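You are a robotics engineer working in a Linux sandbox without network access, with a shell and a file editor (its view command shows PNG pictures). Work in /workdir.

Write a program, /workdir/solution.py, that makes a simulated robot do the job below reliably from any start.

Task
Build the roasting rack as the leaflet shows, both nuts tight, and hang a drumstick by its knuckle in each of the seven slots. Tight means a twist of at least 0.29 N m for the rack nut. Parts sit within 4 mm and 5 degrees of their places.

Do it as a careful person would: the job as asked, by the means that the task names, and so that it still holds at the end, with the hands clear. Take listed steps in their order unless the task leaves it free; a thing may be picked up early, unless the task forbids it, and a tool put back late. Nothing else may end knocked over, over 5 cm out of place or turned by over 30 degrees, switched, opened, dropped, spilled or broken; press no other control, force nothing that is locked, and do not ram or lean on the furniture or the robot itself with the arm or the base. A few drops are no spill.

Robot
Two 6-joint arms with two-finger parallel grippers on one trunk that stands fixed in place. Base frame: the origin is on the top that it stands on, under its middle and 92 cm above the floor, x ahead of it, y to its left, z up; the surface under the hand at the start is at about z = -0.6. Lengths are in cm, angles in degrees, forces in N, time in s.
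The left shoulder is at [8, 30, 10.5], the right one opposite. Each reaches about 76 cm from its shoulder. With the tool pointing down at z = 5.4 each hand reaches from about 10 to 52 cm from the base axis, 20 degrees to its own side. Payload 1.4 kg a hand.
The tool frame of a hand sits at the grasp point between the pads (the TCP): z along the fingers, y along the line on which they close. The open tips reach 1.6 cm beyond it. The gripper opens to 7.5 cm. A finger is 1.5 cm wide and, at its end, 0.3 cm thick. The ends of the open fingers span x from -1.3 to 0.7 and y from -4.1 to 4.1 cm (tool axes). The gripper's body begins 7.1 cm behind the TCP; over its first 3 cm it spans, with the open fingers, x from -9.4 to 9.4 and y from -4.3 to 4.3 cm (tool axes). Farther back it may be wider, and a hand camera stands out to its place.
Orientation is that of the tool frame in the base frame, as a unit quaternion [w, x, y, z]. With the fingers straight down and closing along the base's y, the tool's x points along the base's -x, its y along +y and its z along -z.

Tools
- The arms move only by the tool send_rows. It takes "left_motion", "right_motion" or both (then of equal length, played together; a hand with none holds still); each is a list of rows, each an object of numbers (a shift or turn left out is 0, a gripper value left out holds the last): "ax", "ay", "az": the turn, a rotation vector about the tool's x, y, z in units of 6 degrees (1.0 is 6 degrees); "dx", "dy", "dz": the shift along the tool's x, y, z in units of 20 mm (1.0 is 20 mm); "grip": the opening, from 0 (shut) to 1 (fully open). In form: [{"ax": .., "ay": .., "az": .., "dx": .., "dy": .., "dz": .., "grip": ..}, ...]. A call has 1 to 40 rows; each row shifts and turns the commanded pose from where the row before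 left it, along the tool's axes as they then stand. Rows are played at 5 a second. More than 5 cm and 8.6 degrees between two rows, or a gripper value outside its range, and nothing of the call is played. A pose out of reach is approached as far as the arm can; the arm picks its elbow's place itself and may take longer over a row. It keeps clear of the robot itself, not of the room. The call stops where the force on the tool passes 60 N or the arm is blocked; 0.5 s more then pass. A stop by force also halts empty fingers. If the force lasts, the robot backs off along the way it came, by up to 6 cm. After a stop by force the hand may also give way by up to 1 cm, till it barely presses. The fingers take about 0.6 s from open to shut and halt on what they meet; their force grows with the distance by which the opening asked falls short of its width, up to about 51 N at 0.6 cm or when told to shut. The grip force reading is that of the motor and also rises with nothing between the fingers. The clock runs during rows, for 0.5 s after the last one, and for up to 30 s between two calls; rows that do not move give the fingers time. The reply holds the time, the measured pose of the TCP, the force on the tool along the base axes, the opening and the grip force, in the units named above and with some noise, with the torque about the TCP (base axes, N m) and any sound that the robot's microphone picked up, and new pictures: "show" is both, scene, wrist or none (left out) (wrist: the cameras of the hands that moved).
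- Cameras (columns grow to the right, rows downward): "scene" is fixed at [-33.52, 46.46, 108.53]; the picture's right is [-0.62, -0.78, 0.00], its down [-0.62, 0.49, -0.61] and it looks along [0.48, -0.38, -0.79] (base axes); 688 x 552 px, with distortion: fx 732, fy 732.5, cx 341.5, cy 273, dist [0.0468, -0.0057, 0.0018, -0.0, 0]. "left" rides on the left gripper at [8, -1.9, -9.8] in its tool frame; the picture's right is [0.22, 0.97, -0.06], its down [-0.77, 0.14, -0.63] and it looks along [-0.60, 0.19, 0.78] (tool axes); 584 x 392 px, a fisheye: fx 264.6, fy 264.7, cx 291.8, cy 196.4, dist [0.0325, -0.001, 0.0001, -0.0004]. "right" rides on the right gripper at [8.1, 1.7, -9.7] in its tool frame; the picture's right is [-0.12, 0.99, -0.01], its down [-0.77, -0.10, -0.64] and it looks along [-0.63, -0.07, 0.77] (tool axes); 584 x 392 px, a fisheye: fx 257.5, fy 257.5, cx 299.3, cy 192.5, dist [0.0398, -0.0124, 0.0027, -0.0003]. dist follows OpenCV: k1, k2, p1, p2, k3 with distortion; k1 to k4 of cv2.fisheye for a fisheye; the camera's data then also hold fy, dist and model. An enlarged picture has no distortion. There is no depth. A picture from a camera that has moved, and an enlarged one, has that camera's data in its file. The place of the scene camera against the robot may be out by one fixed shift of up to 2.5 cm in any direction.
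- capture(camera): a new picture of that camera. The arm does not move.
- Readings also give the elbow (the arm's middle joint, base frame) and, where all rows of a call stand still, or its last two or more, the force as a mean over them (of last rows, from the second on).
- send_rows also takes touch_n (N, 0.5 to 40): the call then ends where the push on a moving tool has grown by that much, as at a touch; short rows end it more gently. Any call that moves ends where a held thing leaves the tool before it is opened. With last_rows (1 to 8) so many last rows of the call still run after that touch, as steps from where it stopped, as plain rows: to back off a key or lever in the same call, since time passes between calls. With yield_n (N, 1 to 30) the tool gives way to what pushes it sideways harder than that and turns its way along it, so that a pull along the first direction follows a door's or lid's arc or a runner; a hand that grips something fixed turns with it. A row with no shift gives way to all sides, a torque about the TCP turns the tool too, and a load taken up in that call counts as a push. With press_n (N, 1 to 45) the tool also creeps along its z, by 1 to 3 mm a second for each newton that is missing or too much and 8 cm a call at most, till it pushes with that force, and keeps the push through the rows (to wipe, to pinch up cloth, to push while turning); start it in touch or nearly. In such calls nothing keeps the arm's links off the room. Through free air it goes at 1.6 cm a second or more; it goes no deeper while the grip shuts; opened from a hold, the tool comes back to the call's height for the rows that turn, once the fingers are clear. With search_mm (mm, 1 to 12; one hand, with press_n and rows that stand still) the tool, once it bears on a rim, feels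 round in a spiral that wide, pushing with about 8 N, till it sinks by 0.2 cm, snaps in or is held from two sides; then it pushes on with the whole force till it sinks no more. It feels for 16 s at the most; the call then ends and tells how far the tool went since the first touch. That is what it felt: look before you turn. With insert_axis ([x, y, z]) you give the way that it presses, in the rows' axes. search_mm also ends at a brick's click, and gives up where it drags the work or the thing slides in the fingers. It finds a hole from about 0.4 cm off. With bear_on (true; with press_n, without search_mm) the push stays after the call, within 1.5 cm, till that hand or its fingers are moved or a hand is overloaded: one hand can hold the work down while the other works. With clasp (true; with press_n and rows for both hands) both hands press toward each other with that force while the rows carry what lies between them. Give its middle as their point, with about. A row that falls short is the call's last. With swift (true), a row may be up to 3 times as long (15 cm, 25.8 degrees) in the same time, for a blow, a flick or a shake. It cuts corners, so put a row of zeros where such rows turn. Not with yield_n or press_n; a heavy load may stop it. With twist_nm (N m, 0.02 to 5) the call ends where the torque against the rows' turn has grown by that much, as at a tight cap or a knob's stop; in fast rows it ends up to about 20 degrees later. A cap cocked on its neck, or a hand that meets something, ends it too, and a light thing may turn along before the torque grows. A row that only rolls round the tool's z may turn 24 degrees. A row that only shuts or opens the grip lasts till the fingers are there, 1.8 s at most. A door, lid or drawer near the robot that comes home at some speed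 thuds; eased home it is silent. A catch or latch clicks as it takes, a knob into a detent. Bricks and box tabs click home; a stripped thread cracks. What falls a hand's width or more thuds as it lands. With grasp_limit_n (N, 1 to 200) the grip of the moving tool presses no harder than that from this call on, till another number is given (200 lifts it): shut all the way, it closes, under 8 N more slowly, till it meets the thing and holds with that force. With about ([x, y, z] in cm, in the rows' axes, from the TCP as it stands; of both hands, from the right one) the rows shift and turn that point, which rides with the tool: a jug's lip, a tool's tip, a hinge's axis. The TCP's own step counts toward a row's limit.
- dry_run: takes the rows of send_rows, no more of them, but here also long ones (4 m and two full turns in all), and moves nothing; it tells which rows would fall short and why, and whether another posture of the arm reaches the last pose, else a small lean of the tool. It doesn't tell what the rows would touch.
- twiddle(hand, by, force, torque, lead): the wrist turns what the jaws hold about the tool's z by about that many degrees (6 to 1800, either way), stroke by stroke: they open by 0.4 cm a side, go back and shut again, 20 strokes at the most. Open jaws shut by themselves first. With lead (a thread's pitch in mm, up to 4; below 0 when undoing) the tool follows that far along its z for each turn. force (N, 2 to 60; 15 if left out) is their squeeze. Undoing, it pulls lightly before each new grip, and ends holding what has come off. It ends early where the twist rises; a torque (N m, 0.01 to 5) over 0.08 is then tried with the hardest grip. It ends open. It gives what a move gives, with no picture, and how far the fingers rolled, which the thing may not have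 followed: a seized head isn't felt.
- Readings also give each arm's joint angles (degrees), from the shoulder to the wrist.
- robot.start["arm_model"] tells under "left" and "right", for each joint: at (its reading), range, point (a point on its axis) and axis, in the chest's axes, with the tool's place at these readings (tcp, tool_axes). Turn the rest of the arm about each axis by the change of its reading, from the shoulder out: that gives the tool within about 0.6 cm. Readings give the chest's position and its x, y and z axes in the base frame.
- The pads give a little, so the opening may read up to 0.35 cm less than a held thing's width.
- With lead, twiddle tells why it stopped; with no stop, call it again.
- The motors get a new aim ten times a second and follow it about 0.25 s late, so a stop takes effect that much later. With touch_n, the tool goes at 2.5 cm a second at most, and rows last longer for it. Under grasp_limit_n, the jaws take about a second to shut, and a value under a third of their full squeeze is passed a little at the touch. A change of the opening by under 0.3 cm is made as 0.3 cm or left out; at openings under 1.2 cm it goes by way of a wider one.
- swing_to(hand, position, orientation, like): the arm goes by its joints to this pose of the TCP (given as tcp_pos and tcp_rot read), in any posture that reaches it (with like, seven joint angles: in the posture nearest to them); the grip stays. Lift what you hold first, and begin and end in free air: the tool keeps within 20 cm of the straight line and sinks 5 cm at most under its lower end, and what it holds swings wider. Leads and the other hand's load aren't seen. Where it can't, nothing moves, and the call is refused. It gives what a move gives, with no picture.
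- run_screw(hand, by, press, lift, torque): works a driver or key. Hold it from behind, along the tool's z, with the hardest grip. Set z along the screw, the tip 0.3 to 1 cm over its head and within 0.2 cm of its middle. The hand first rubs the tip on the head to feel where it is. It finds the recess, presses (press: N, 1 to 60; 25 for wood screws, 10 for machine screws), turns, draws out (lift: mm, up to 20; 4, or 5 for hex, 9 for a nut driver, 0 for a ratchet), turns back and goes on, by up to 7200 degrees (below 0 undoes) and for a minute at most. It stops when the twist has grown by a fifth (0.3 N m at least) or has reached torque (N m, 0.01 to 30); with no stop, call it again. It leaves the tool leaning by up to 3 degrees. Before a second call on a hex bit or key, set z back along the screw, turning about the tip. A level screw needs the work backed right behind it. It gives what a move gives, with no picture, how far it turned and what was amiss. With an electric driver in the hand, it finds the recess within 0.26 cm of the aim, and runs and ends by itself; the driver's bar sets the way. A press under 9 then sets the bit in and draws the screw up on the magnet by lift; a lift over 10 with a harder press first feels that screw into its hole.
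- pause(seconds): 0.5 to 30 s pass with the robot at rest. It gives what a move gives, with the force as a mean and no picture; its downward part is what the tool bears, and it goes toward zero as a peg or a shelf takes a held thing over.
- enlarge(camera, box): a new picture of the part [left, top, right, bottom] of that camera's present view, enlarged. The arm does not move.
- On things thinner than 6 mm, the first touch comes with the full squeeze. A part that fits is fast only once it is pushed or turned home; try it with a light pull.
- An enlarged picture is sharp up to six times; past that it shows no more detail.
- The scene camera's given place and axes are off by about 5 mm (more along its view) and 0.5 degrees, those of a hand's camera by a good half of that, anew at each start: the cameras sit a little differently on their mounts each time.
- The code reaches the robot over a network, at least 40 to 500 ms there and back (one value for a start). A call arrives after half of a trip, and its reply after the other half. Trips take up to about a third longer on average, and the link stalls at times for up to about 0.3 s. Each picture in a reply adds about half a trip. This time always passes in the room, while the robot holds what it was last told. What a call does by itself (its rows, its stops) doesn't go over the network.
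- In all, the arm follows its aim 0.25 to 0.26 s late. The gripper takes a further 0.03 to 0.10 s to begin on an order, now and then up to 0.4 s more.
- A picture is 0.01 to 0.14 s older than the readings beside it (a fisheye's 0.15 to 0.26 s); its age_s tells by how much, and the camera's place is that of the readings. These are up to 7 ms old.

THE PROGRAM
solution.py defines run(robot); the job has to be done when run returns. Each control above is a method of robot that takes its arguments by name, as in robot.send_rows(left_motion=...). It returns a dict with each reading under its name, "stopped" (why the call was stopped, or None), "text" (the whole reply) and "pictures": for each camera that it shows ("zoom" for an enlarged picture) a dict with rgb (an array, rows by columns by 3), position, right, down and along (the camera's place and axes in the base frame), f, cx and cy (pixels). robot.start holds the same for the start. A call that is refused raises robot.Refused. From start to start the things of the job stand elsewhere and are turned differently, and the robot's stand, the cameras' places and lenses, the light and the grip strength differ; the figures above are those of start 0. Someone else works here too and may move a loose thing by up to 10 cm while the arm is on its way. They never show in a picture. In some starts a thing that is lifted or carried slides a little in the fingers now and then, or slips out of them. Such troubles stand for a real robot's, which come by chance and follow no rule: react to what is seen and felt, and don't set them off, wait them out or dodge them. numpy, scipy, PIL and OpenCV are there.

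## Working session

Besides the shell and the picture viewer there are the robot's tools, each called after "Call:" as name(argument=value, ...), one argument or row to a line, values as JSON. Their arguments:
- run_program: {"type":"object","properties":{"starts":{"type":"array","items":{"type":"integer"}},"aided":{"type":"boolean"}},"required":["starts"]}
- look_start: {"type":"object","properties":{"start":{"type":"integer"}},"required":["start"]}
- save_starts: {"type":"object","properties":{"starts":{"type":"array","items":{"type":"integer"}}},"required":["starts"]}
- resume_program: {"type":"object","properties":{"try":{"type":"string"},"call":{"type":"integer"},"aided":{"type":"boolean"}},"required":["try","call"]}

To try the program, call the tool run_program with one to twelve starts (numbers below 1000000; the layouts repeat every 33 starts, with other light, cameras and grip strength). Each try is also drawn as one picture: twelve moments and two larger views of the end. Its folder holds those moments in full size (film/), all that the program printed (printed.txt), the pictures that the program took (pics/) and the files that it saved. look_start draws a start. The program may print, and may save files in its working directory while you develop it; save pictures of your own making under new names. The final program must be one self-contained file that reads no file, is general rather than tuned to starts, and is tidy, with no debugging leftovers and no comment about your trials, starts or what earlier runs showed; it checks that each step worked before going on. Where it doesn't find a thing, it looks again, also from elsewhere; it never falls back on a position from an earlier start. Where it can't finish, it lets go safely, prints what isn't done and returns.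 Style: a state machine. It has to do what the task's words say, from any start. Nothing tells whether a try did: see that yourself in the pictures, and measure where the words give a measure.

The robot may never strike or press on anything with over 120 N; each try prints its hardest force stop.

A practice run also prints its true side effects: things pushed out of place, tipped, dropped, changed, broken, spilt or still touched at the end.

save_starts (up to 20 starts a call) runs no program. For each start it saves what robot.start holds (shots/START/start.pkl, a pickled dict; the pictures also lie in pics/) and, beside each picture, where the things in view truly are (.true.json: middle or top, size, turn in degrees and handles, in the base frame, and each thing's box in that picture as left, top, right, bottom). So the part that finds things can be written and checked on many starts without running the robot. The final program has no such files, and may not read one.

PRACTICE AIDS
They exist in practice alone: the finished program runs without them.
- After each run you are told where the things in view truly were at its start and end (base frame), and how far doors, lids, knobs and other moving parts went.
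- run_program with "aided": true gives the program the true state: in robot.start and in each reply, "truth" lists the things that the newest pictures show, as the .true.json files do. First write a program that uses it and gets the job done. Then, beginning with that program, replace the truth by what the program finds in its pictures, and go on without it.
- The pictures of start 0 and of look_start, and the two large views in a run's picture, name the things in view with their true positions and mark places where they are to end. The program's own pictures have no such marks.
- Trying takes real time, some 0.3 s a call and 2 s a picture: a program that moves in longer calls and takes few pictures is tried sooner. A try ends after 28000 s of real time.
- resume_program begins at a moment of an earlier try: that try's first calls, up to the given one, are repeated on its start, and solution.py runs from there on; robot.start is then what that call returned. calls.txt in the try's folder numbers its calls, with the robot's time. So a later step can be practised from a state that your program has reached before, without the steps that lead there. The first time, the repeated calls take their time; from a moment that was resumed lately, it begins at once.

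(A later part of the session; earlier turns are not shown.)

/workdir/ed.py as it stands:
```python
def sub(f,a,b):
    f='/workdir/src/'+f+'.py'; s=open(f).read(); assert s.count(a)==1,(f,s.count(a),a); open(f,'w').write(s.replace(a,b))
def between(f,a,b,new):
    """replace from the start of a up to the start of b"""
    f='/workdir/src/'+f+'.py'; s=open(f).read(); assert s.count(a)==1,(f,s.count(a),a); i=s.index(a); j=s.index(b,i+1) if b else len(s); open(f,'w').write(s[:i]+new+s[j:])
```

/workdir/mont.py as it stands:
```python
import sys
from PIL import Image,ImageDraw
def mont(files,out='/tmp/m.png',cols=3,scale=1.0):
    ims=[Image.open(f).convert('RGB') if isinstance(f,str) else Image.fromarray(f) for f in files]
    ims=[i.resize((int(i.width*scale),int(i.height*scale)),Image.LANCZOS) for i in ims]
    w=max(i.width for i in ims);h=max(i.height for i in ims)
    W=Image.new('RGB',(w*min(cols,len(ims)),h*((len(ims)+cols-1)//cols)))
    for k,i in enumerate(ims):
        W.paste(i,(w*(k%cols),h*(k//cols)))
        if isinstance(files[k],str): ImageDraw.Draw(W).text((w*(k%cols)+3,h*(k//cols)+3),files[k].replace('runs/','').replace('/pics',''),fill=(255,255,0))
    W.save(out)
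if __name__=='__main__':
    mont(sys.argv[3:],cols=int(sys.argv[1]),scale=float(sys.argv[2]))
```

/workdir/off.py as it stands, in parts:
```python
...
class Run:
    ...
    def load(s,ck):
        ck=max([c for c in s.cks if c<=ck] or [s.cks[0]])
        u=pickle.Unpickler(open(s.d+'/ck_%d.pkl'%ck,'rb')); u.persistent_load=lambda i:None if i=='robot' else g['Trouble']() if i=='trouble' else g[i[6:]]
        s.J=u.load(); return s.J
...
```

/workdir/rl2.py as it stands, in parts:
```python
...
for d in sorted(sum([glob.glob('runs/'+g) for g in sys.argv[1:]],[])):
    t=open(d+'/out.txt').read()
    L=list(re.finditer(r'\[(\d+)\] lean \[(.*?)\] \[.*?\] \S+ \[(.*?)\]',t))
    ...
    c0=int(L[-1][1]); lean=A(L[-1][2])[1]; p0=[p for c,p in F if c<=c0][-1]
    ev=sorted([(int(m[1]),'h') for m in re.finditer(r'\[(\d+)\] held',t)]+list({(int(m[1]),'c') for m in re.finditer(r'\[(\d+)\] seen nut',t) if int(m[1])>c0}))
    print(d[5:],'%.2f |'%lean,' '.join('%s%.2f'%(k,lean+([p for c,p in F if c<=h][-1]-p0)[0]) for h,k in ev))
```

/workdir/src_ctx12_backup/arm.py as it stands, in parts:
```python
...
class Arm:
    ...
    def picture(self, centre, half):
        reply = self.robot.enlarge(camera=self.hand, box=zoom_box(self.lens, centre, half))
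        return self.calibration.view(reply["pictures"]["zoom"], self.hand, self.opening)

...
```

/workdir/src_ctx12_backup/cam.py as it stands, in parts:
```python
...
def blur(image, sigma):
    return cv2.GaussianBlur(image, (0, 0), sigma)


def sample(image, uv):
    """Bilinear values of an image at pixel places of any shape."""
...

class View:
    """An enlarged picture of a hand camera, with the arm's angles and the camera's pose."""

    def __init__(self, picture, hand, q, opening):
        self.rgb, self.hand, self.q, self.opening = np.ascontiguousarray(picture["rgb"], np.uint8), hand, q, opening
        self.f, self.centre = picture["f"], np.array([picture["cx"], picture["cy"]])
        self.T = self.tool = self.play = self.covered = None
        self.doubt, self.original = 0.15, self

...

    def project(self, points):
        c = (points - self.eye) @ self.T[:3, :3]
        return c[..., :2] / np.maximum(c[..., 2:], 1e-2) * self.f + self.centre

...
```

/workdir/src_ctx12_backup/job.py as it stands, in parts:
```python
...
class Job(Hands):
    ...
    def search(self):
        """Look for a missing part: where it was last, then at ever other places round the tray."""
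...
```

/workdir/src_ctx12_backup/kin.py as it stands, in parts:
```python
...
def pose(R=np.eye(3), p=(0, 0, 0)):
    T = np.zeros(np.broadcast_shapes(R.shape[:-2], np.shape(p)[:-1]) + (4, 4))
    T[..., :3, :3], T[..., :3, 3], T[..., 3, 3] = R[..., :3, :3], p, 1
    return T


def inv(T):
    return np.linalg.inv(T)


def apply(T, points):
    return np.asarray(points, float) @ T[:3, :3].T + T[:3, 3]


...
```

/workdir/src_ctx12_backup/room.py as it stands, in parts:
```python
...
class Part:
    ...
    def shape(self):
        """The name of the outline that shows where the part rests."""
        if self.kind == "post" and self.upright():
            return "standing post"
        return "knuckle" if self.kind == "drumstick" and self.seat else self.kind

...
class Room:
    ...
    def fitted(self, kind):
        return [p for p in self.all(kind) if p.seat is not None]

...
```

View /workdir/runs/039_start114/film.png

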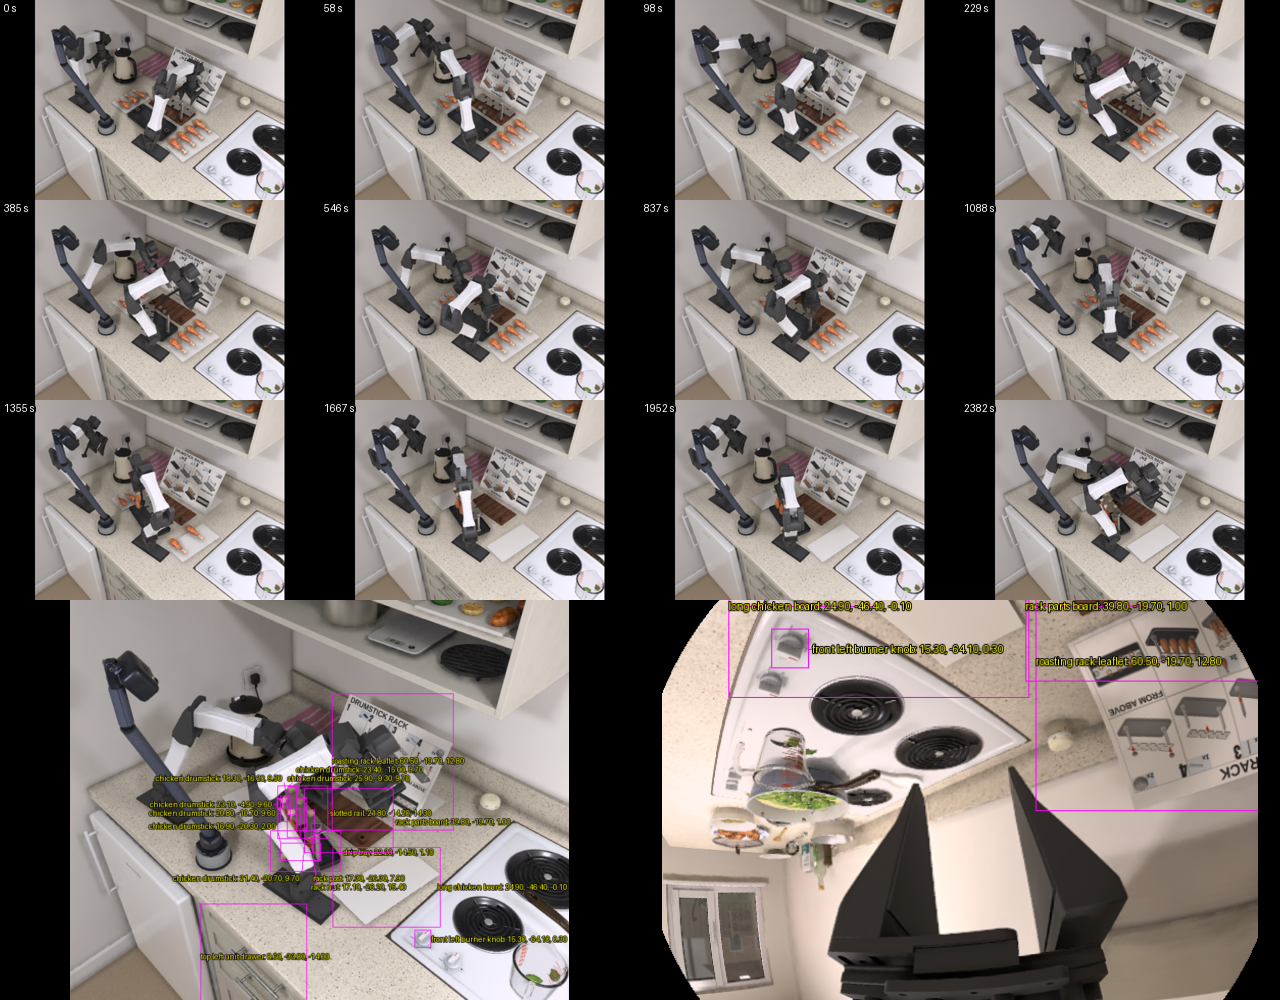

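```bash
cd /workdir; cat src/room.py; cat drop.py; grep -n "LOW\b\|HIGH\b" src/kin.py | head; grep -n "\.tones()\|\.colours()\|\.slopes(\|\.rgb\|original" src/*.py | grep -v "^src/e\|cam0"
```

```text
# ----------------------------------------------------------------- the room
BOARD, UNKNOWN_HEIGHT, ELBOW_ROOM, WRISTS_APART, CUPBOARD_FRONT, CUPBOARD_HEIGHT = 0.8, 23, 13, 19.5, 34, 49
SPACE = np.array([(-30, -95, 0), (80, 75, 60)])
TIP_ALLOWANCE = np.repeat([1.3, 0.9, 0.5], [4, 4, 6])
# Rounded boxes that cover each part: centre, half sizes, rounding.
SOLIDS = {
    "tray": [solid for side in (-1, 1) for solid in (
        ((0, side * (TRAY_HALF[1] - 0.3), TRAY_RIM / 2), (TRAY_HALF[0] - 0.3, 0, TRAY_RIM / 2 - 0.3), 0.3),
        ((side * (TRAY_HALF[0] - 0.3), 0, TRAY_RIM / 2), (0, TRAY_HALF[1] - 0.3, TRAY_RIM / 2 - 0.3), 0.3),
        ((side * SOCKET_X, 0, SOCKET_TOP / 2), (0.75, 0.75, SOCKET_TOP / 2 - 0.3), 0.3))],
    "post": [((0, 0, 7.4), (0, 0, 6.9), 0.7)],
    "rail": [((0, 0, -RAIL_THICKNESS / 2), (*RAIL_HALF - 0.15, 0), 0.15)],
    "nut": [((0, 0, 0.85), (0.4, 0.4, 0), 0.85)],
    "drumstick": [((0, 0, 0.4), (0, 0, 0), 1.1), ((0, 0, -2.5), (0, 0, 1.5), 0.7), ((0, 0, -7.2), (0, 0, 1.3), 1.95)],
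}
TWIST_NEEDED, TWIST_AIM, TOLERANCE = 0.29, 0.4, 0.4


class Part:
    """A piece of the kit or a drumstick. Its homes are the poses it was taken from, its seat its place in the rack, if any."""

    def __init__(self, kind, T, scale):
        self.kind, self.T, self.scale, self.homes = kind, T, scale, []
        self.seat, self.turns, self.twists = None, 0, []
        self.failures = self.unseen = self.shifts = self.reseats = 0
        self.balls = scale * np.array([
            (*p, r) for c, half, r in SOLIDS[kind]
            for p in c + np.transpose(combinations(*[np.linspace(-h, h, 1 + math.ceil(h)) for h in half]))])

    def tight(self):
        """Whether a nut has taken enough twist; the more strokes have slipped on it, the less reserve is asked."""
        return max(self.twists, default=0) > np.interp(len(self.twists), (1, 7), (TWIST_AIM, TWIST_NEEDED))

    def at(self, *point):
        """The frame at a point of the part, given in nominal sizes."""
        return self.T @ pose(p=np.array(point) * self.scale)

    def points(self):
        return apply(self.T, self.balls[:, :3])

    def upright(self):
        return self.T[2, 2] > 0.7

    def shape(self):
        """The name of the outline that shows where the part rests."""
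        if self.kind == "post" and self.upright():
            return "standing post"
        return "knuckle" if self.kind == "drumstick" and self.seat else self.kind

    def corners(self):
        return corners_of(self.shape(), self.T, self.scale)

    def solids(self):
        return [(self.at(*c), np.array(half) * self.scale, r * self.scale) for c, half, r in SOLIDS[self.kind]]


def distance(solid, points):
    T, half, rounding = solid
    d = abs((points - T[:3, 3]) @ T[:3, :3]) - half
    return norm(np.maximum(d, 0)) + np.minimum(d.max(-1), 0) - rounding


class Room:
    """What the arms have to keep clear of, and ways between it."""

    def __init__(self, arms):
        self.arms, self.parts, self.missing, self.random = arms, [], [], np.random.default_rng(0)
        self.tall, self.worked, self.field = 0, np.array([foot(hand) - X * x for hand in SIDE for x in (0, 30)]), None

    def all(self, kind):
        return [p for p in self.parts if p.kind == kind]

    def loose(self, kind):
        return [p for p in self.all(kind) if p.seat is None]

    def fitted(self, kind):
        return [p for p in self.all(kind) if p.seat is not None]

    def whim(self, part, shape=None):
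        """Chance terms for the merits of plans, so that a part with which things went wrong is tried in other ways."""
        return self.random.normal(0, 0.12 * min(part.failures, 4), shape)

    def chart(self, views):
        heights = ndimage.maximum_filter(relief(views, grid(*SPACE, 0.4, 0)), 9)
        self.tall = sample(np.float32(heights + 2 * (heights > 0)), (grid(*SPACE, 1.0, 0) - SPACE[0])[..., :2] / 0.4)

    def fence(self):
        """Map the distance to tall things, to the robot's mast and feet, and to the unknown beyond the parts' area."""
        self.worked = np.vstack([self.worked] + [p.points() for p in self.parts])
        floor, sides = grid(*SPACE, 1.0, 0), spatial.ConvexHull(self.worked[:, :2]).equations
        beyond, x, y = (floor[..., :2] @ sides[:, :2].T + sides[:, 2]).max(-1), floor[..., 0], floor[..., 1]
        mast, feet = np.hypot(x + 3, y), np.hypot(x - foot("left")[0], abs(y) - foot("left")[1])
        wall = max(self.worked[:, 1].max() + ELBOW_ROOM - 2, self.worked[4:, 1].max() + ELBOW_ROOM + 5)
        heights = np.max([self.tall * (beyond > 1), UNKNOWN_HEIGHT * (beyond > ELBOW_ROOM), 99 * (mast < 6.3), 8 * (mast < 8),
                          15 * (feet < 6), 99 * (y > wall)], 0)
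        z = np.arange(SPACE[1, 2])
        free = (z >= heights[..., None]) & ((z < CUPBOARD_HEIGHT) | (x < CUPBOARD_FRONT)[..., None])
        self.field = np.float32(ndimage.distance_transform_edt(free).swapaxes(0, 1))

    def choose_rests(self):
        """Turn each arm's resting pose outward, as far as there is room."""
        for arm in self.arms:
            rests = arm.rest + np.outer(range(0, 36, 5), SIDE[arm.hand] * np.eye(6)[0])
            arm.rest = rests[np.cumprod(self.to_surroundings(*arm.balls(rests[1:], FULL_OPENING)).min(1) > 1).sum()]

    def to_surroundings(self, centres, radii):
        return ndimage.map_coordinates(self.field, np.moveaxis(centres - SPACE[0], -1, 0), order=1, mode="nearest") - radii

    def to_parts(self, centres, radii, skip):
        """The gap, up to 5 cm, between each of these balls and the parts."""
        gaps = np.full(centres.shape[:-1], 5.0)
        for solid in [s for p in self.parts if p not in skip for s in p.solids()]:
            reach = abs(solid[0][:3, :3]) @ solid[1] + solid[2] + 5 + radii[:, None]
            near = np.nonzero((abs(centres - solid[0][:3, 3]) < reach).all(-1))
            gaps[near] = np.minimum(gaps[near], distance(solid, centres[near]) - radii[near[-1]])
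        return gaps

    def overlap(self, part, T, skip):
        return -self.to_parts(apply(T, part.balls[:, :3]), part.balls[:, 3], [part, *skip]).min()

    def vacant(self, part, poses, skip=()):
        """Those of these poses in which there is room for a part."""
        centres, radii = np.array([apply(T, part.balls[:, :3]) for T in poses]), part.balls[:, 3]
        return poses[np.minimum(self.to_parts(centres, radii, [part, *skip]), self.to_surroundings(centres, radii)).min(1) > 0.7]

    def gaps(self, arm, q, span=None, skip=(), beside=None):
        """Gaps by row of joint angles, kind of obstacle and ball of the arm.

        The other arm is at rest, or at all the angles given beside. A missing post or rack may stand anywhere.
        A sideways tilt, which would lever a dangling drumstick out of the fingers, counts as an obstacle."""
        def from_upper(shoulder):
            offsets = (centres - shoulder[:, None, :3, 3]) @ shoulder[:, :3, :3]
            return norm(offsets - np.clip(offsets, 0, UPPER * Z)) - radii - 5.6

        other, frames, (centres, radii) = arm.other, chain(arm.hand, q), arm.balls(q, span)
        beside = other.rest[None] if beside is None else beside
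        (others, sizes), spare = other.balls(beside, FULL_OPENING), 3.5 if norm(beside - other.rest).max() <= 1 else 1
        apart = spatial.distance.cdist(centres.reshape(-1, 3), others.reshape(-1, 3)) - np.tile(sizes, len(others))
        apart = np.minimum(apart.min(1).reshape(len(q), -1) - radii - spare, from_upper(chain(other.hand, beside[:1])[1]))
        wrists = spatial.distance.cdist(frames[4][:, :3, 3], chain(other.hand, beside)[4][:, :3, 3]).min(1, keepdims=True)
        wrist_out = ((frames[5] - frames[0])[:, :3, 3] * frames[0][:, :3, 0]).sum(1)
        floor = POST_LENGTH + 2 if any(p.kind in ("post", "tray") for p in self.missing) else BOARD
        itself = np.where(np.arange(len(radii)) < N_HAND_BALLS, from_upper(frames[1]), wrist_out[:, None] - 2)
        level = 7 - 20 * abs(frames[6][:, 2, 1:2]) * (span is None and arm.dangling)
        gaps = np.stack(np.broadcast_arrays(self.to_parts(centres, radii, [arm.load, *skip]), self.to_surroundings(centres, radii),
                                            centres[..., 2] - floor - radii, level, apart, wrists - WRISTS_APART, itself), 1)
        berths = [berth * (norm(centres[:, :N_HAND_BALLS] - place).mean(1) < 7) for place, berth in arm.refusals]
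        gaps[:, -3:] -= np.max([np.zeros(len(q)), *berths], 0)[:, None, None]
        return gaps

    def note_refusal(self, arm):
        """The robot let the arm come no nearer to itself than this, so like poses of the hand get a wider berth."""
        known, arm.refusals = arm.refusals, []
        gap = self.gaps(arm, arm.q[None], beside=arm.other.aim[None])[0, -3:].min()
        arm.refusals = [*known, (arm.balls(arm.q)[0][:N_HAND_BALLS], np.clip(gap + 1, 0, 4))]

    def clearance(self, arm, q):
        return self.gaps(arm, q).min((1, 2))

    def comfort(self, arm, stages, span, skip, beside=None, give=0):
        """From 0 (barely) to 1 (easily), or below 0: how well the arm can take each choice of pose in all its stages.

        In a stage with give, the joints may fall short by so many degrees."""
        angles = [arm.angles(poses) for poses in stages]
        comfort = np.minimum((slack(np.array(angles)).T + give).min(1) / 12, 1)
        for q in angles:
            live = comfort > 0
            if live.any():
                gaps = self.gaps(arm, q[live], span, skip, beside).min(1)
                gaps[:, :len(TIP_ALLOWANCE)] += TIP_ALLOWANCE
                comfort[live] = np.minimum(comfort[live], gaps.min(1) / 1.5)
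        return comfort

    def roomy(self, arm, poses):
        """Joint angles for those of these poses that lie in free air, and their indices."""
        q = arm.angles(poses)
        k = np.nonzero(slack(q) > 2)[0]
        k = k[self.clearance(arm, q[k]) > 2.5] if len(k) else k
        return q[k], k

    def route(self, arm, goal):
        """Joint angles that lead to the goal through free air; near its ends the way may be as tight as they are."""
        ends, beside = np.array([arm.aim, goal]), arm.other.aim[None]
        room, trees = self.gaps(arm, ends, beside=beside).min(2), ([ends[:1]], [ends[1:]])

        def allowed(q, margin):
            needed = (room - 0.3 + 0.05 * margin * effort(q[:, None], ends)[..., None]).min(1)
            return (self.gaps(arm, q, beside=beside).min(2) > np.minimum(needed, margin)).all(1)

        def free(a, b, margin):
            q = np.linspace(a, b, 3 + int(effort(a, b)))
            return allowed(q[::5], margin).all() and allowed(q, margin).all()

        def shortened(way, margin):
            k = next(k for k in range(len(way) - 1, 0, -1) if k == 1 or free(way[0], way[k], margin))
            return [way[k]] + (shortened(way[k:], margin) if k < len(way) - 1 else [])

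        if free(*ends, 2):
            return [goal]
        for margin, spread in zip(*combinations((2, 1, 1, 0.6, 0.6), (6, 12, 25, 45))):
            aside = self.random.normal(0, spread, (600, 6)) * (1, 1, 1, 0.5, 0.5, 1) * (self.random.random((600, 6)) < 0.6)
            aside[:, 3] -= aside[:, 1] + aside[:, 2]
            twigs = [self.random.choice([way[-1] for way in tree], 200) for tree in trees]
            vias = np.clip(self.random.permutation(np.vstack([np.linspace(*ends, 200), *twigs])) + aside, LOW + 1, HIGH - 1)
            if arm.dangling:
                x, y = arm.tool(vias)[:, 2, :2].T
                vias[:, 5] = np.clip(vias[:, 5] - np.degrees(np.arctan(y / x)) * (abs(y) > 0.2), LOW[5] + 1, HIGH[5] - 1)
            vias = vias[allowed(vias, margin + 0.3)][:80]
            for via in vias[np.argsort(effort(vias[:, None], ends).sum(1))]:
                ways = []
                for tree in trees:
                    way = min(tree, key=lambda w: effort(w[-1], via))
                    if free(way[-1], via, margin):
                        ways.append(np.vstack([way, via]))
                        tree.append(ways[-1])
                if len(ways) == 2:
                    return shortened(np.vstack([ways[0], ways[1][-2::-1]]), margin)
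        raise Trouble("there is no free way")

    def viewpoints(self, arm, target, side, reach):
        """Joint angles from which the camera sees the target from about that side and distance, with their faults."""
        n = 1200
        sides = unit(unit(side) + self.random.normal(0, 0.25, (n, 3)))
        eyes = target + sides * reach * self.random.uniform(0.85, 1.4, (n, 1))
        rays = unit(np.c_[self.random.uniform(-0.3, 0.3, n), self.random.uniform(-0.75, -0.45, n), np.ones(n)])
        aimed = turn(unit(np.cross(sides, rays)), np.degrees(np.arccos(-(rays * sides).sum(1))))
        cameras = pose(turn(sides, self.random.uniform(0, 360, n)) @ aimed, eyes)
        q, k = self.roomy(arm, cameras @ inv(arm.calibration.camera(arm.hand)))
        faults = norm(eyes[k] - target - unit(side) * reach) + 0.03 * norm(q - arm.aim) + 10 * bool(arm.load)
        return [(fault, arm, angles) for fault, angles in zip(faults, q)]
# drop.py starts... : dry run with the rack built, k drumsticks hung, and the next one fallen in or by the tray
import sys
exec(open('/workdir/dry.py').read().replace("if __name__=='__main__'","if 0"))
class D(Dry):
    def setup(s):
        rnd=s.rnd; s.straight=True; k=s.scale
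        for p in s.room.parts:
            if p.kind!='drumstick': p.homes.append(p.T)
        for x,p,n in zip(ENDS,s.room.all('post'),s.room.all('nut')):
            p.seat=n.seat=x; p.T=s.tray.at(x,0,SOCKET_FLOOR); n.T=s.tray.at(x,0,RAIL_TOP); n.twists=[1]
        s.rail.seat=0; s.rail.T=s.tray.at(0,0,RAIL_TOP)
        order=[SLOTS[i] for i in [*rnd.permutation(4),*4+rnd.permutation(3)]]; D_=[s.room.all('drumstick')[i] for i in rnd.permutation(7)]; h=rnd.integers(7)
        for p,slot in zip(D_[:h],order): p.homes.append(p.T); p.seat=slot; p.T=s.place_of(p)
        p=s.fallen=D_[h]; p.homes.append(p.T); x,side=order[h]
        for _ in range(9999):
            yaw=rnd.uniform(0,360); m=np.array([x+rnd.normal(0,2),side*rnd.normal(4,2),0]); d=turn(Z,yaw)@X
            if (abs(m[:2])>TRAY_HALF-2.3).any(): continue
            for tilt in range(95,60,-2):
                p.T=s.tray.T@pose(turn(Z,yaw)@turn(Y,tilt),(m+2.36*Z)*k)@pose(p=7.5*k*Z)
                if s.room.overlap(p,p.T,[o for o in s.room.parts if o is not s.tray])<0.1: break
            if s.room.overlap(p,p.T,[])<0.35: break
        s.note='%d hung, meat %s knuckle %s'%(h,m[:2]*(1,side),apply(inv(s.tray.T),p.T[:3,3])*(1,side,1)/k); s.room.fence()
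    def choose(s): return 'finish' if s.fallen.seat else Dry.choose(s)
MOST_TROUBLES=3
for n in sys.argv[1:]:
    import io
    with contextlib.redirect_stdout(sys.stdout if V else io.StringIO()): J=test(int(n),D)
    tr=collections.Counter(str(a[2])[:18] for a in LOG if a[0]=='TROUBLE')
    print(n,'ok' if J.fallen.seat else 'FAIL',J.note,*['%s%s%.1f.'%(a[1][0],a[3][0].upper(),a[4]) for a in LOG if a[0]=='fetch'],*tr,flush=True)
78:LOW = np.array([-145.0, -50.0, 28.0, -87.5, -87.5, -117.5])
79:HIGH = np.array([145.0, 115.0, 160.0, 87.5, 87.5, 117.5])
120:    return np.nan_to_num(np.minimum(q - LOW, HIGH - q).min(-1), nan=-90.0)
src/cam.py:61:        self.rgb, self.hand, self.q, self.opening = np.ascontiguousarray(picture["rgb"], np.uint8), hand, q, opening
src/cam.py:64:        self.doubt, self.original = 0.15, self
src/cam.py:71:        return np.log(self.rgb.astype(np.float32) + 12)
src/cam.py:75:        return self.tones() @ np.array([[0.2, 1.2, 0.4], [0.25, -1.2, 0.4], [0.15, 0, -0.8]], np.float32)
src/cam.py:79:        image = blur(self.colours(), 1.2 * 2 ** level)[::2 ** level, ::2 ** level]
src/cam.py:85:        return np.concatenate([sample(s, uv / 2 ** level) for s in self.original.slope_maps(level)], -1) / np.float32(4000)
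src/cam.py:95:        return ((uv > border) & (uv < np.array(self.rgb.shape[1::-1]) - 1 - border)).all(-1)
src/cam.py:100:            self.covered = np.full(self.rgb.shape[:2], -99, np.float32)
src/cam.py:159:    grey = sample(blur(view.tones().mean(-1), 0.6), uv)
src/dv.py:11:        im=v.rgb[...,::-1].copy()
src/find.py:29:    image = blur(sample(view.colours(), view.project(points)), 0.8)
src/find.py:76:            sides = [edge_strength(view.slopes(view.project(p + d * unit(np.cross(sight, Z))), 2), along, np.zeros(3)) for d in (-0.7, 0.7)]
src/find.py:88:        redness = view.colours() @ np.float32(REDDER)
src/find.py:140:    meat, bone = (sample(view.colours() @ np.float32(REDDER), view.project(p)) for p in (points, apply(pivot, ring(0.4, 9, 0))))
src/find.py:147:    levels, greys, scores = np.arange(29.0), [blur(v.tones().mean(-1), 1.2) for v in views], []
src/fit.py:135:                slopes = view.slopes(uv.mean(2), coarse * np.median(view.magnification(apply(self.guess, ends))))
src/fit.py:155:        strength = edge_strength(view.slopes(spots, np.median(size) * (reach / 10 + 0.01)).mean(2), along[:, None], cue[:, None])
```

```bash
cd /workdir; cat > /tmp/e.py <<'E'
import sys; sys.path.insert(0,'/workdir')
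from ed import *
between('cam','class View:','    def project(self, points):','''class Pixels:
    """A picture's content, which all copies of its view share."""

    def __init__(self, rgb):
        self.rgb = np.array(rgb, np.uint8)

    def tones(self):
        return np.log(self.rgb.astype(np.float32) + 12)

    def colours(self):
        """Brightness, red against green, and yellow against blue."""
        return self.tones() @ np.array([[0.2, 1.2, 0.4], [0.25, -1.2, 0.4], [0.15, 0, -0.8]], np.float32)

    @functools.lru_cache(16)
    def slope_maps(self, level):
        image = blur(self.colours(), 1.2 * 2 ** level)[::2 ** level, ::2 ** level]
        return [np.int16(cv2.Sobel(image, cv2.CV_32F, *d, scale=1800)) for d in ((1, 0), (0, 1))]

    def slopes(self, uv, sigma):
        """The colours' slopes to the right and downward at pixel places, over about sigma pixels."""
        level = int(np.clip(round(math.log2(max(sigma, 1) / 1.2)), 0, 4))
        return np.concatenate([sample(s, uv / 2 ** level) for s in self.slope_maps(level)], -1) / np.float32(4000)


class View:
    """An enlarged picture of a hand camera, with the arm's angles and the camera's pose."""

    def __init__(self, picture, hand, q, opening):
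        self.pixels, self.hand, self.q, self.opening = Pixels(picture["rgb"]), hand, q, opening
        self.f, self.centre, self.shape = picture["f"], np.array([picture["cx"], picture["cy"]]), self.pixels.rgb.shape[:2]
        self.T = self.tool = self.play = self.covered = None
        self.doubt = 0.15

    @property
    def eye(self):
        return self.T[:3, 3]

''')
sub('cam','np.array(self.rgb.shape[1::-1])','np.array(self.shape[::-1])')
sub('cam','np.full(self.rgb.shape[:2], -99','np.full(self.shape, -99')
E
python /tmp/e.py; sed -i 's/view\.tones()/view.pixels.tones()/; s/view\.colours()/view.pixels.colours()/; s/view\.slopes(/view.pixels.slopes(/; s/v\.tones()/v.pixels.tones()/' src/cam.py src/find.py src/fit.py; sed -i 's/v\.rgb/v.pixels.rgb/g' src/dv.py off.py; sed -n 55,100p src/cam.py | grep -n "def project" ; grep -n "def between" -A6 ed.py; cat dry.py
```

```text
40:    def project(self, points):
3:def between(f,a,b,new):
4-    """replace from the start of a up to the start of b"""
5-    f='/workdir/src/'+f+'.py'; s=open(f).read(); assert s.count(a)==1,(f,s.count(a),a); i=s.index(a); j=s.index(b,i+1) if b else len(s); open(f,'w').write(s[:i]+new+s[j:])
# dry.py starts... : run the state machine on a perfect kinematic robot with true part poses (no vision)
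import sys,json,glob,pickle,time,os
import numpy as np
np.set_printoptions(precision=1,suppress=True,linewidth=200)
exec(''.join(open('/workdir/src/%s.py'%x).read() for x in 'kin cam fit find arm room plan job'.split()))
V=int(os.environ.get('V',0)); LOG=[]
def P(*a):
    LOG.append(a)
    if V and a[0] not in('fast','wrench','above','below','miss','open','held','slant','seen','home','pushed'): print(*['%.2f'%x if isinstance(x,float) else x for x in a])
def checkpoint(*a): pass
class Fake:
    class Refused(Exception): pass
    def __init__(s,n):
        s.start=pickle.load(open(f'/workdir/shots/{n%33}/start.pkl','rb')); s.T={h:forward(h,np.array([0,-8,82,84,0,0.])) for h in SIDE}; s.op={h:7.5 for h in SIDE}
        s.rows=0; s.worst=np.full(7,9.)
    def reply(s):
        r=dict(stopped=None,text='')
        for h in SIDE:
            x,y,z,w=Rotation.from_matrix(s.T[h][:3,:3]).as_quat()
            r.update({h+'_tcp_pos':s.T[h][:3,3],h+'_tcp_rot':[w,x,y,z],h+'_opening':s.op[h],h+'_finger_force':2,h+'_wrist_force':[0,0,0],h+'_ft_torque':[0,0,.6 if hasattr(s,'J') and s.J.part and s.J.part.turns>5.5 else .06]})
        return r
    def send_rows(s,swift,grasp_limit_n,**m):
        (k,rows),=m.items(); h=k[:-7]
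        for row in rows:
            s.T[h]=s.T[h]@pose(turn(np.array([row['ax'],row['ay'],row['az']])*6),np.array([row['dx'],row['dy'],row['dz']])*2); s.rows+=1
            if 'grip' in row: s.op[h]=row['grip']*7.5 or WIDTHS[getattr(s.J,'by','nut') if s.J.part.kind=='drumstick' else s.J.part.kind]*s.J.scale
            q=inverse(h,s.T[h])
            if slack(q)<-2.5: P('LIMIT',h,q)
        return s.reply()
class NoView:
    doubt=0.03
    def __getattr__(s,n): return lambda *a,**k:s
Arm.glance=Arm.look=lambda s,*a:NoView()
best_views=lambda v,*a:v
_sweep=Arm.sweep
def sweep(s,way):
    J=s.robot.J; c=np.vstack([s.aim,way]); q=np.vstack([np.linspace(a,b,12) for a,b in zip(c,c[1:])])
    G=J.room.gaps(s,q,beside=s.other.aim[None]).min((0,2)); s.robot.worst=np.minimum(s.robot.worst,G)
    if G.min()<0: P('TIGHT',s.hand,J.state,G)
    if len(way)>1: P('vias',len(way)-1,int(effort(c[1:],c[:-1]).sum()),int(effort(c[0],c[-1])))
    if s.load and s.by=='knuckle':
        for x in q: swing(s,s.tool(x))
    _sweep(s,way)
Arm.sweep=sweep
def swing(a,tool):
    g=lean_of(tool[2,:3]); lam=max(a.lam,12) if a.squeeze>3 else a.lam; a.alpha=np.clip(a.alpha,g-lam,g+lam)
class Dry(Job):
    def rise(s):
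        
        for a in s.arms: a.reply=a.robot.reply(); a.aim=a.sent=a.q
        n=s.n; th={}; rnd=s.rnd=np.random.default_rng(n)
        for f in glob.glob(f'/workdir/shots/{n%33}/pics/*.true.json'):
            for t in json.load(open(f))['things']: th[t['name'],tuple(t['centre'])]=t
        s.calibration.errors=s.calibration.errors+np.tile(ERROR_SPREAD*np.r_[np.ones(6),np.zeros(15)],2)*rnd.normal(0,1,42)
        tr=next(t for t in th.values() if t['name']=='drip tray'); s.scale=k=tr['size'][0]/29.2; z0=tr['foot_top_z'][0]
        floor=grid(*SPACE,1.0,0); s.room.tall=0*floor[...,0]
        for t in th.values():
            c=np.array(t['centre'])-z0*Z; nm=t['name']
            if nm=='kettle': s.room.tall=25.*(np.minimum(norm(floor[...,:2]-c[:2])-10,norm(floor[...,:2]-t['handles'][0][:2])-4)<0)
            if 'yaw' not in t: continue
            R=turn(Z,t['yaw']); lo,hi=np.array(t['foot_top_z'])-z0
            if nm=='drip tray': p=s.tray=Part('tray',pose(R,c*(1,1,0)),k); p.seat=0
            elif nm=='slotted rail': p=s.rail=Part('rail',pose(R@turn(Z,180*rnd.integers(2)),(*c[:2],hi)),k)
            elif nm in('rack post','rack nut'): p=Part(nm[5:],pose(R,(*c[:2],lo)),k)
            elif nm=='chicken drumstick': p=Part('drumstick',pose(turn(Z,t['yaw']-90)@turn(Y,95),c)@pose(p=4.55*k*Z),k)
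            else: continue
            s.room.parts.append(p)
        s.room.fence(); s.room.choose_rests(); P("rest",[a.rest[0] for a in s.arms]); s.setup(); return 'choose'
    def setup(s): pass
    def track(s,*a,**k): pass
    def rack_lean(s): return -0.1
    def grips(s,*a): return True
    def search(s):
        s.room.parts.append(s.room.missing.pop(0)); return 'choose'
    def seize(s,plan,by):
        s.by=by; Job.seize(s,plan,by); a=plan.arm; a.alpha=lean_of(a.hold[:3,2]); a.lam=s.rnd.choice([2,10,20,40])
    def check_hold(s,arm,views): pass
    def find_slant(s,part,views): part.T=s.place_of(part)@pose(p=(0,.35*(part.reseats<int(os.environ.get('RE',0))),0))
    def past_load(s,arm,views): return views
    def check_swing(s,arm,views):
        swing(arm,arm.tool()); T=leaning(0,arm.alpha,np.zeros(3),0.); arm.hold=inv(T)@dangle(T,arm.grasped); return True
def test(n,cls=Dry):
    LOG.clear(); r=Fake(n); r.J=J=cls(r); J.n=n; t=time.process_time()
    import io,contextlib
    with contextlib.redirect_stdout(sys.stdout if V else io.StringIO()): J.run()
    m=' '.join('%s%s%.1f'%(a[1][0],a[3][0].upper(),a[4]) for a in LOG if a[0]=='fetch')
    tr=collections.Counter(str(a[2])[:28] for a in LOG if a[0]=='TROUBLE')
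    print(n,m,'st',['%d%s'%(a[1]-a[2],'' if a[4] is None else 'b') for a in LOG if a[0]=='stroke'],'NB'*sum(a[0]=='NO BRACE' for a in LOG),'up',sum(a[0]=='upright' for a in LOG),r.worst,'lim',sum(a[0]=='LIMIT' for a in LOG),'%ds'%(time.process_time()-t),dict(tr) or '',flush=True)
    return J
MOST_TROUBLES=6; FRICTION=FRICTION*0
if __name__=='__main__':
    for n in sys.argv[1:]: test(int(n))
```

```bash
cd /workdir; cat > falls.py <<'E'
# poses (tray frame) of drumsticks re-adopted after the first hang
from off import *
import sys,re,glob
for d in sorted(sum([glob.glob('runs/'+g) for g in sys.argv[1:]],[])):
    try: t=open(d+'/out.txt').read()
    except: continue
    m=re.search(r'\[(\d+)\] held',t)
    if not m: continue
    A=[(int(a[1]),np.array(a[2].split(),float),np.array(a[3].split(),float),a[4]) for a in re.finditer(r'\[(\d+)\] adopt drumstick \[(.*?)\] \[(.*?)\] \S+ (\S+)',t) if int(a[1])>int(m[1])]
    if not A: continue
    try: R=Run(d[5:]); J=R.load(A[0][0])
    except Exception as e: print(d,'?',e); continue
    for c,p,z,sup in A[:3]:
        I=inv(J.tray.T); k=apply(I,p); mt=apply(I,p-7.2*J.scale*z)
        if abs(mt[1])<16 and abs(mt[0])<17: print(d[5:],c,'tray',J.tray.T[:2,3].round(),'hung',len(J.room.fitted('drumstick')),'knuckle',k.round(1),'meat',mt.round(1),sup,'| world',p.round(1), [x[:25] for x in re.findall(r'\[(?:\d+)\] (?:TROUBLE \S+|fetch|hung) (.*)',t[t.index('[%d] adopt'%c):])[:3]])
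E
python falls.py '03[0-9]*'
```

```text
030_start59 804 tray [ 27. -20.] hung 2 knuckle [-12.5  -7.1   2.3] meat [-8.2 -1.7  2.3] 0.69 | world [20.8 -6.8  2.3] ['knuckle [38.63  6.76  2.0', 'the drumstick does not go', 'the rail is not where it ']
031_start83 1133 tray [ 19. -15.] hung 4 knuckle [ -7.  -17.7   1.1] meat [ -7.6 -10.9   1.9] 0.69 | world [  0.4 -10.3   1.1] ['knuckle [  5.71 -12.97   ', 'the drumstick is not wher', 'knuckle [ 10.19 -15.96   ']
031_start83 1140 tray [ 19. -15.] hung 4 knuckle [ -3.7 -12.8   1.3] meat [-3.7 -6.3  3.6] 0.58 | world [  5.7 -13.    1.3] ['knuckle [  5.71 -12.97   ', 'the drumstick is not wher', 'knuckle [ 10.19 -15.96   ']
031_start83 1194 tray [ 19. -15.] hung 4 knuckle [13.3 -6.7  2.4] meat [ 9.  -1.3  2.5] 0.56 | world [ 14.  -29.    2.4] ['knuckle [  5.71 -12.97   ', 'the drumstick is not wher', 'knuckle [ 10.19 -15.96   ']
033_start83 57 tray [ 19. -15.] hung 0 knuckle [ -8.2 -18.4   1.1] meat [ -7.3 -11.6   1.9] 0.79 | world [-0.6 -9.2  1.1] ['knuckle [ 38.08 -44.08   ', 'stopped in row 2 (right h']
035_start90 966 tray [ 29. -21.] hung 6 knuckle [ 5.1 13.   2.1] meat [5.2 6.1 3.8] 0.64 | world [ 42.4 -23.2   2.1] ['drumstick [ 42.41 -23.15 ', 'knuckle [ 41.26 -23.65   ', 'the drumstick is not wher']
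035_start90 996 tray [ 29. -21.] hung 6 knuckle [5.2 8.3 1.2] meat [12.3  9.3  2. ] 0.87 | world [ 37.8 -24.2   1.2] ['knuckle [ 37.83 -24.16   ', 'the fingers have missed t', 'knuckle [ 37.67 -24.14   ']
035_start90 1103 tray [ 29. -21.] hung 6 knuckle [5.5 8.8 1.3] meat [12.3 10.7  2. ] 0.84 | world [ 38.4 -24.3   1.3] ['knuckle [ 38.37 -24.33   ', 'the fingers have missed t', 'knuckle [ 38.28 -24.28   ']
035_start97 974 tray [ 27. -13.] hung 2 knuckle [  3.5 -14.5   1.3] meat [ 4.  -7.8  3.4] 0.70 | world [ 12.8 -18.6   1.3] ['knuckle [34.89 15.74  2.0', '(2.9, -1) [ 0.05 -2.23  0', 'knuckle [27.96 14.91  2.0']
035_start97 974 tray [ 27. -13.] hung 2 knuckle [ -7.6 -12.8   1.3] meat [-7.5 -6.2  3.8] 0.70 | world [12.9 -7.3  1.3] ['knuckle [34.89 15.74  2.0', '(2.9, -1) [ 0.05 -2.23  0', 'knuckle [27.96 14.91  2.0']
035_start97 974 tray [ 27. -13.] hung 2 knuckle [  7.6 -17.6   1.2] meat [  7.9 -10.6   1.9] 0.66 | world [ 10.3 -23.    1.2] ['knuckle [34.89 15.74  2.0', '(2.9, -1) [ 0.05 -2.23  0', 'knuckle [27.96 14.91  2.0']
037_start103 973 tray [27. -4.] hung 3 knuckle [7.7 4.5 1.7] meat [ 8.7 -2.4  2.3] 0.60 | world [ 29.9 -12.2   1.6] ['knuckle [ 30.21 -32.84   ', '(8.7, -1) [-0.04 -2.08  0', 'knuckle [34.66 17.86  2.2']
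037_start103 1111 tray [27. -4.] hung 3 knuckle [7.7 5.  1.7] meat [ 9.1 -1.9  2.2] 0.58 | world [ 30.3 -12.2   1.7] ['drumstick [ 30.3  -12.23 ', 'the drumstick is not wher']
039_start110 1127 tray [ 23. -13.] hung 3 knuckle [  3.  -14.5   1.4] meat [ 3.6 -7.5  3.7] 0.79 | world [  8.2 -15.3   1.4] ['knuckle [ 37.48 -36.51   ', '(2.9, -1) [ 0.06 -2.03  0', 'knuckle [ 19.25 -21.87  1']
039_start114 1080 tray [ 23. -14.] hung 6 knuckle [ 6.8 -7.   2.4] meat [7.9 0.5 2.4] 0.82 | world [ 14.2 -17.7   2.4] ['knuckle [ 14.17 -17.69   ', 'the right arm fell short', 'no hand can move the drum']
039_start114 1102 tray [ 23. -14.] hung 6 knuckle [ 6.7 -7.   2.6] meat [7.9 0.5 2.5] 0.81 | world [ 14.1 -17.6   2.6] ['no hand can move the drum', 'no hand can move the drum', 'no hand can move the drum']
039_start114 1155 tray [ 23. -14.] hung 6 knuckle [-12.8   8.   11.3] meat [-12.8   9.4   3.9] 0.76 | world [35.2 -4.9 11.3] ['knuckle [35.17 -4.88 11.2', 'the drumstick is not wher', 'no hand can move the drum']
039_start121 1366 tray [ 20. -13.] hung 2 knuckle [ 3.5 -8.5  2.3] meat [ 3.5 -1.3  2.4] 0.81 | world [ 11.6 -16.5   2.5] ['knuckle [ 11.55 -16.46   ', '(2.9, -1) [ 0.01 -1.81  0', 'no hand can move the drum']
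039_start121 1366 tray [ 20. -13.] hung 2 knuckle [  9.2 -10.6   6.2] meat [ 9.2 -4.3  2.7] 0.78 | world [  9.2 -22.    6.4] ['knuckle [ 11.55 -16.46   ', '(2.9, -1) [ 0.01 -1.81  0', 'no hand can move the drum']
039_start121 1421 tray [ 20. -13.] hung 2 knuckle [  9.2 -10.7   6.2] meat [ 9.1 -4.4  2.7] 0.80 | world [  9.2 -22.    6.4] ['no hand can move the drum', 'no hand can move the drum', 'no hand can move the drum']
```

```bash
cd /workdir; sed -n 652,674p runs/039_start114/calls.txt | tr '\n' ';'; python jq.py 039_start114 655 670 | cut -c1-190; cat pc.py; python pc.py 039_start114 3 0.7 655 656 670 671 674 677
```

```text
652 1112.3 s send_rows;653 1113.2 s send_rows;654 1114.3 s send_rows;655 1116.8 s send_rows;656 1117.0 s enlarge;657 1117.3 s enlarge;658 1118.8 s send_rows;659 1120.4 s send_rows;660 1122.3 s send_rows;661 1123.4 s send_rows;662 1124.5 s send_rows;663 1125.6 s send_rows;664 1126.7 s send_rows;665 1127.8 s send_rows;666 1128.9 s send_rows;667 1130.0 s send_rows;668 1131.7 s send_rows;669 1135.6 s send_rows;670 1135.8 s enlarge;671 1136.2 s enlarge;672 1138.7 s send_rows;673 1138.8 s enlarge;674 1139.2 s enlarge;655 r 9 q 46.1 7.4 86.2 80.3 25.0 70.6 | c-q -0.1 0.9 -1.1 0.8 1.2 0.8 | p 25.4 -5.2 16.9 | F -0 1 -1 tz -0.01 op 4.84  
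658 r 1 q 44.7 10.0 83.2 81.9 25.6 72.4 | c-q -0.0 0.4 -0.6 0.2 0.9 0.4 | p 26.4 -5.0 16.9 | F -2 -1 -2 tz -0.02 op 4.84  
659 r 1 q 44.7 9.9 83.3 81.8 25.8 72.5 | c-q 0.0 0.5 -0.7 0.3 0.7 0.3 | p 26.4 -5.0 16.9 | F -2 -1 0 tz -0.03 op 2.65 G0.0 
660 r 6 q 44.5 6.4 88.1 77.6 27.2 72.1 | c-q 0.3 2.2 2.3 -2.2 -0.9 0.6 | p 26.0 -5.0 16.8 | F 1 -0 13 tz 0.01 op 2.65  
661 r 2 q 45.6 1.3 94.7 65.8 21.9 46.5 | c-q 0.7 1.9 2.4 -1.2 -1.7 -0.5 | p 26.2 -4.7 16.6 | F 1 -1 12 tz 0.13 op 2.65  
662 r 2 q 48.1 -1.7 98.7 57.8 12.1 22.2 | c-q 0.4 1.6 2.4 0.3 -1.4 -1.5 | p 26.5 -4.3 16.4 | F 0 1 10 tz 0.21 op 2.65  
663 r 2 q 49.3 -1.7 99.2 55.2 8.0 13.4 | c-q 0.3 2.1 2.6 1.8 -1.4 -1.8 | p 26.8 -3.8 16.3 | F 1 -1 10 tz 0.19 op 2.65  
664 r 2 q 50.3 -1.9 99.5 54.6 3.9 6.1 | c-q 0.3 2.1 2.6 2.6 -1.5 -3.6 | p 26.9 -3.8 16.3 | F 1 -0 12 tz 0.55 op 2.65  
665 r 2 q 50.7 -1.9 99.4 54.6 2.1 3.5 | c-q 0.3 2.1 2.6 2.7 -1.2 -4.0 | p 27.0 -3.8 16.3 | F -0 -2 11 tz 0.55 op 2.65  
666 r 2 q 50.7 -2.0 99.4 54.5 2.7 3.4 | c-q 0.3 0.0 0.0 -0.2 -0.2 0.0 | p 26.9 -3.7 16.4 | F -0 -2 1 tz 0.07 op 2.65  
667 r 1 q 50.7 -2.0 99.4 54.5 2.7 3.4 | c-q 0.3 0.0 0.0 -0.2 -0.2 -0.0 | p 26.9 -3.7 16.4 | F 1 -1 0 tz 0.01 op 4.85 G4.8 
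668 r 5 q 50.7 -0.2 87.5 64.4 2.7 3.4 | c-q 0.2 0.5 -0.8 0.5 0.6 -0.1 | p 26.9 -3.7 20.8 | F -2 -2 -4 tz -0.05 op 4.85  
669 r 16 q 40.5 -22.4 92.6 79.6 -7.7 -80.6 | c-q -0.3 -0.9 0.7 0.3 -0.2 -0.8 | p 23.4 -12.4 27.4 | F 1 1 0 tz 0.05 op 4.85  
# pc.py run cols scale call... : montage of the pictures of these calls
import sys,pickle,glob,os
from mont import mont
d='runs/'+sys.argv[1]; L=pickle.load(open(d+'/log.pkl','rb'))
fs=sorted(glob.glob(d+'/pics/*_zoom.png'),key=lambda f:int(os.path.basename(f).split('_')[0]))
calls=[i for i,(n,k,r) in enumerate(L) if i and 'zoom' in r['pictures']]
fs=fs[len(fs)-len(calls):] if len(fs)>len(calls) else fs
m=dict(zip(calls,fs))
mont([m[min(calls,key=lambda c:abs(c-int(a)))] for a in sys.argv[4:]],cols=int(sys.argv[2]),scale=float(sys.argv[3]))
```

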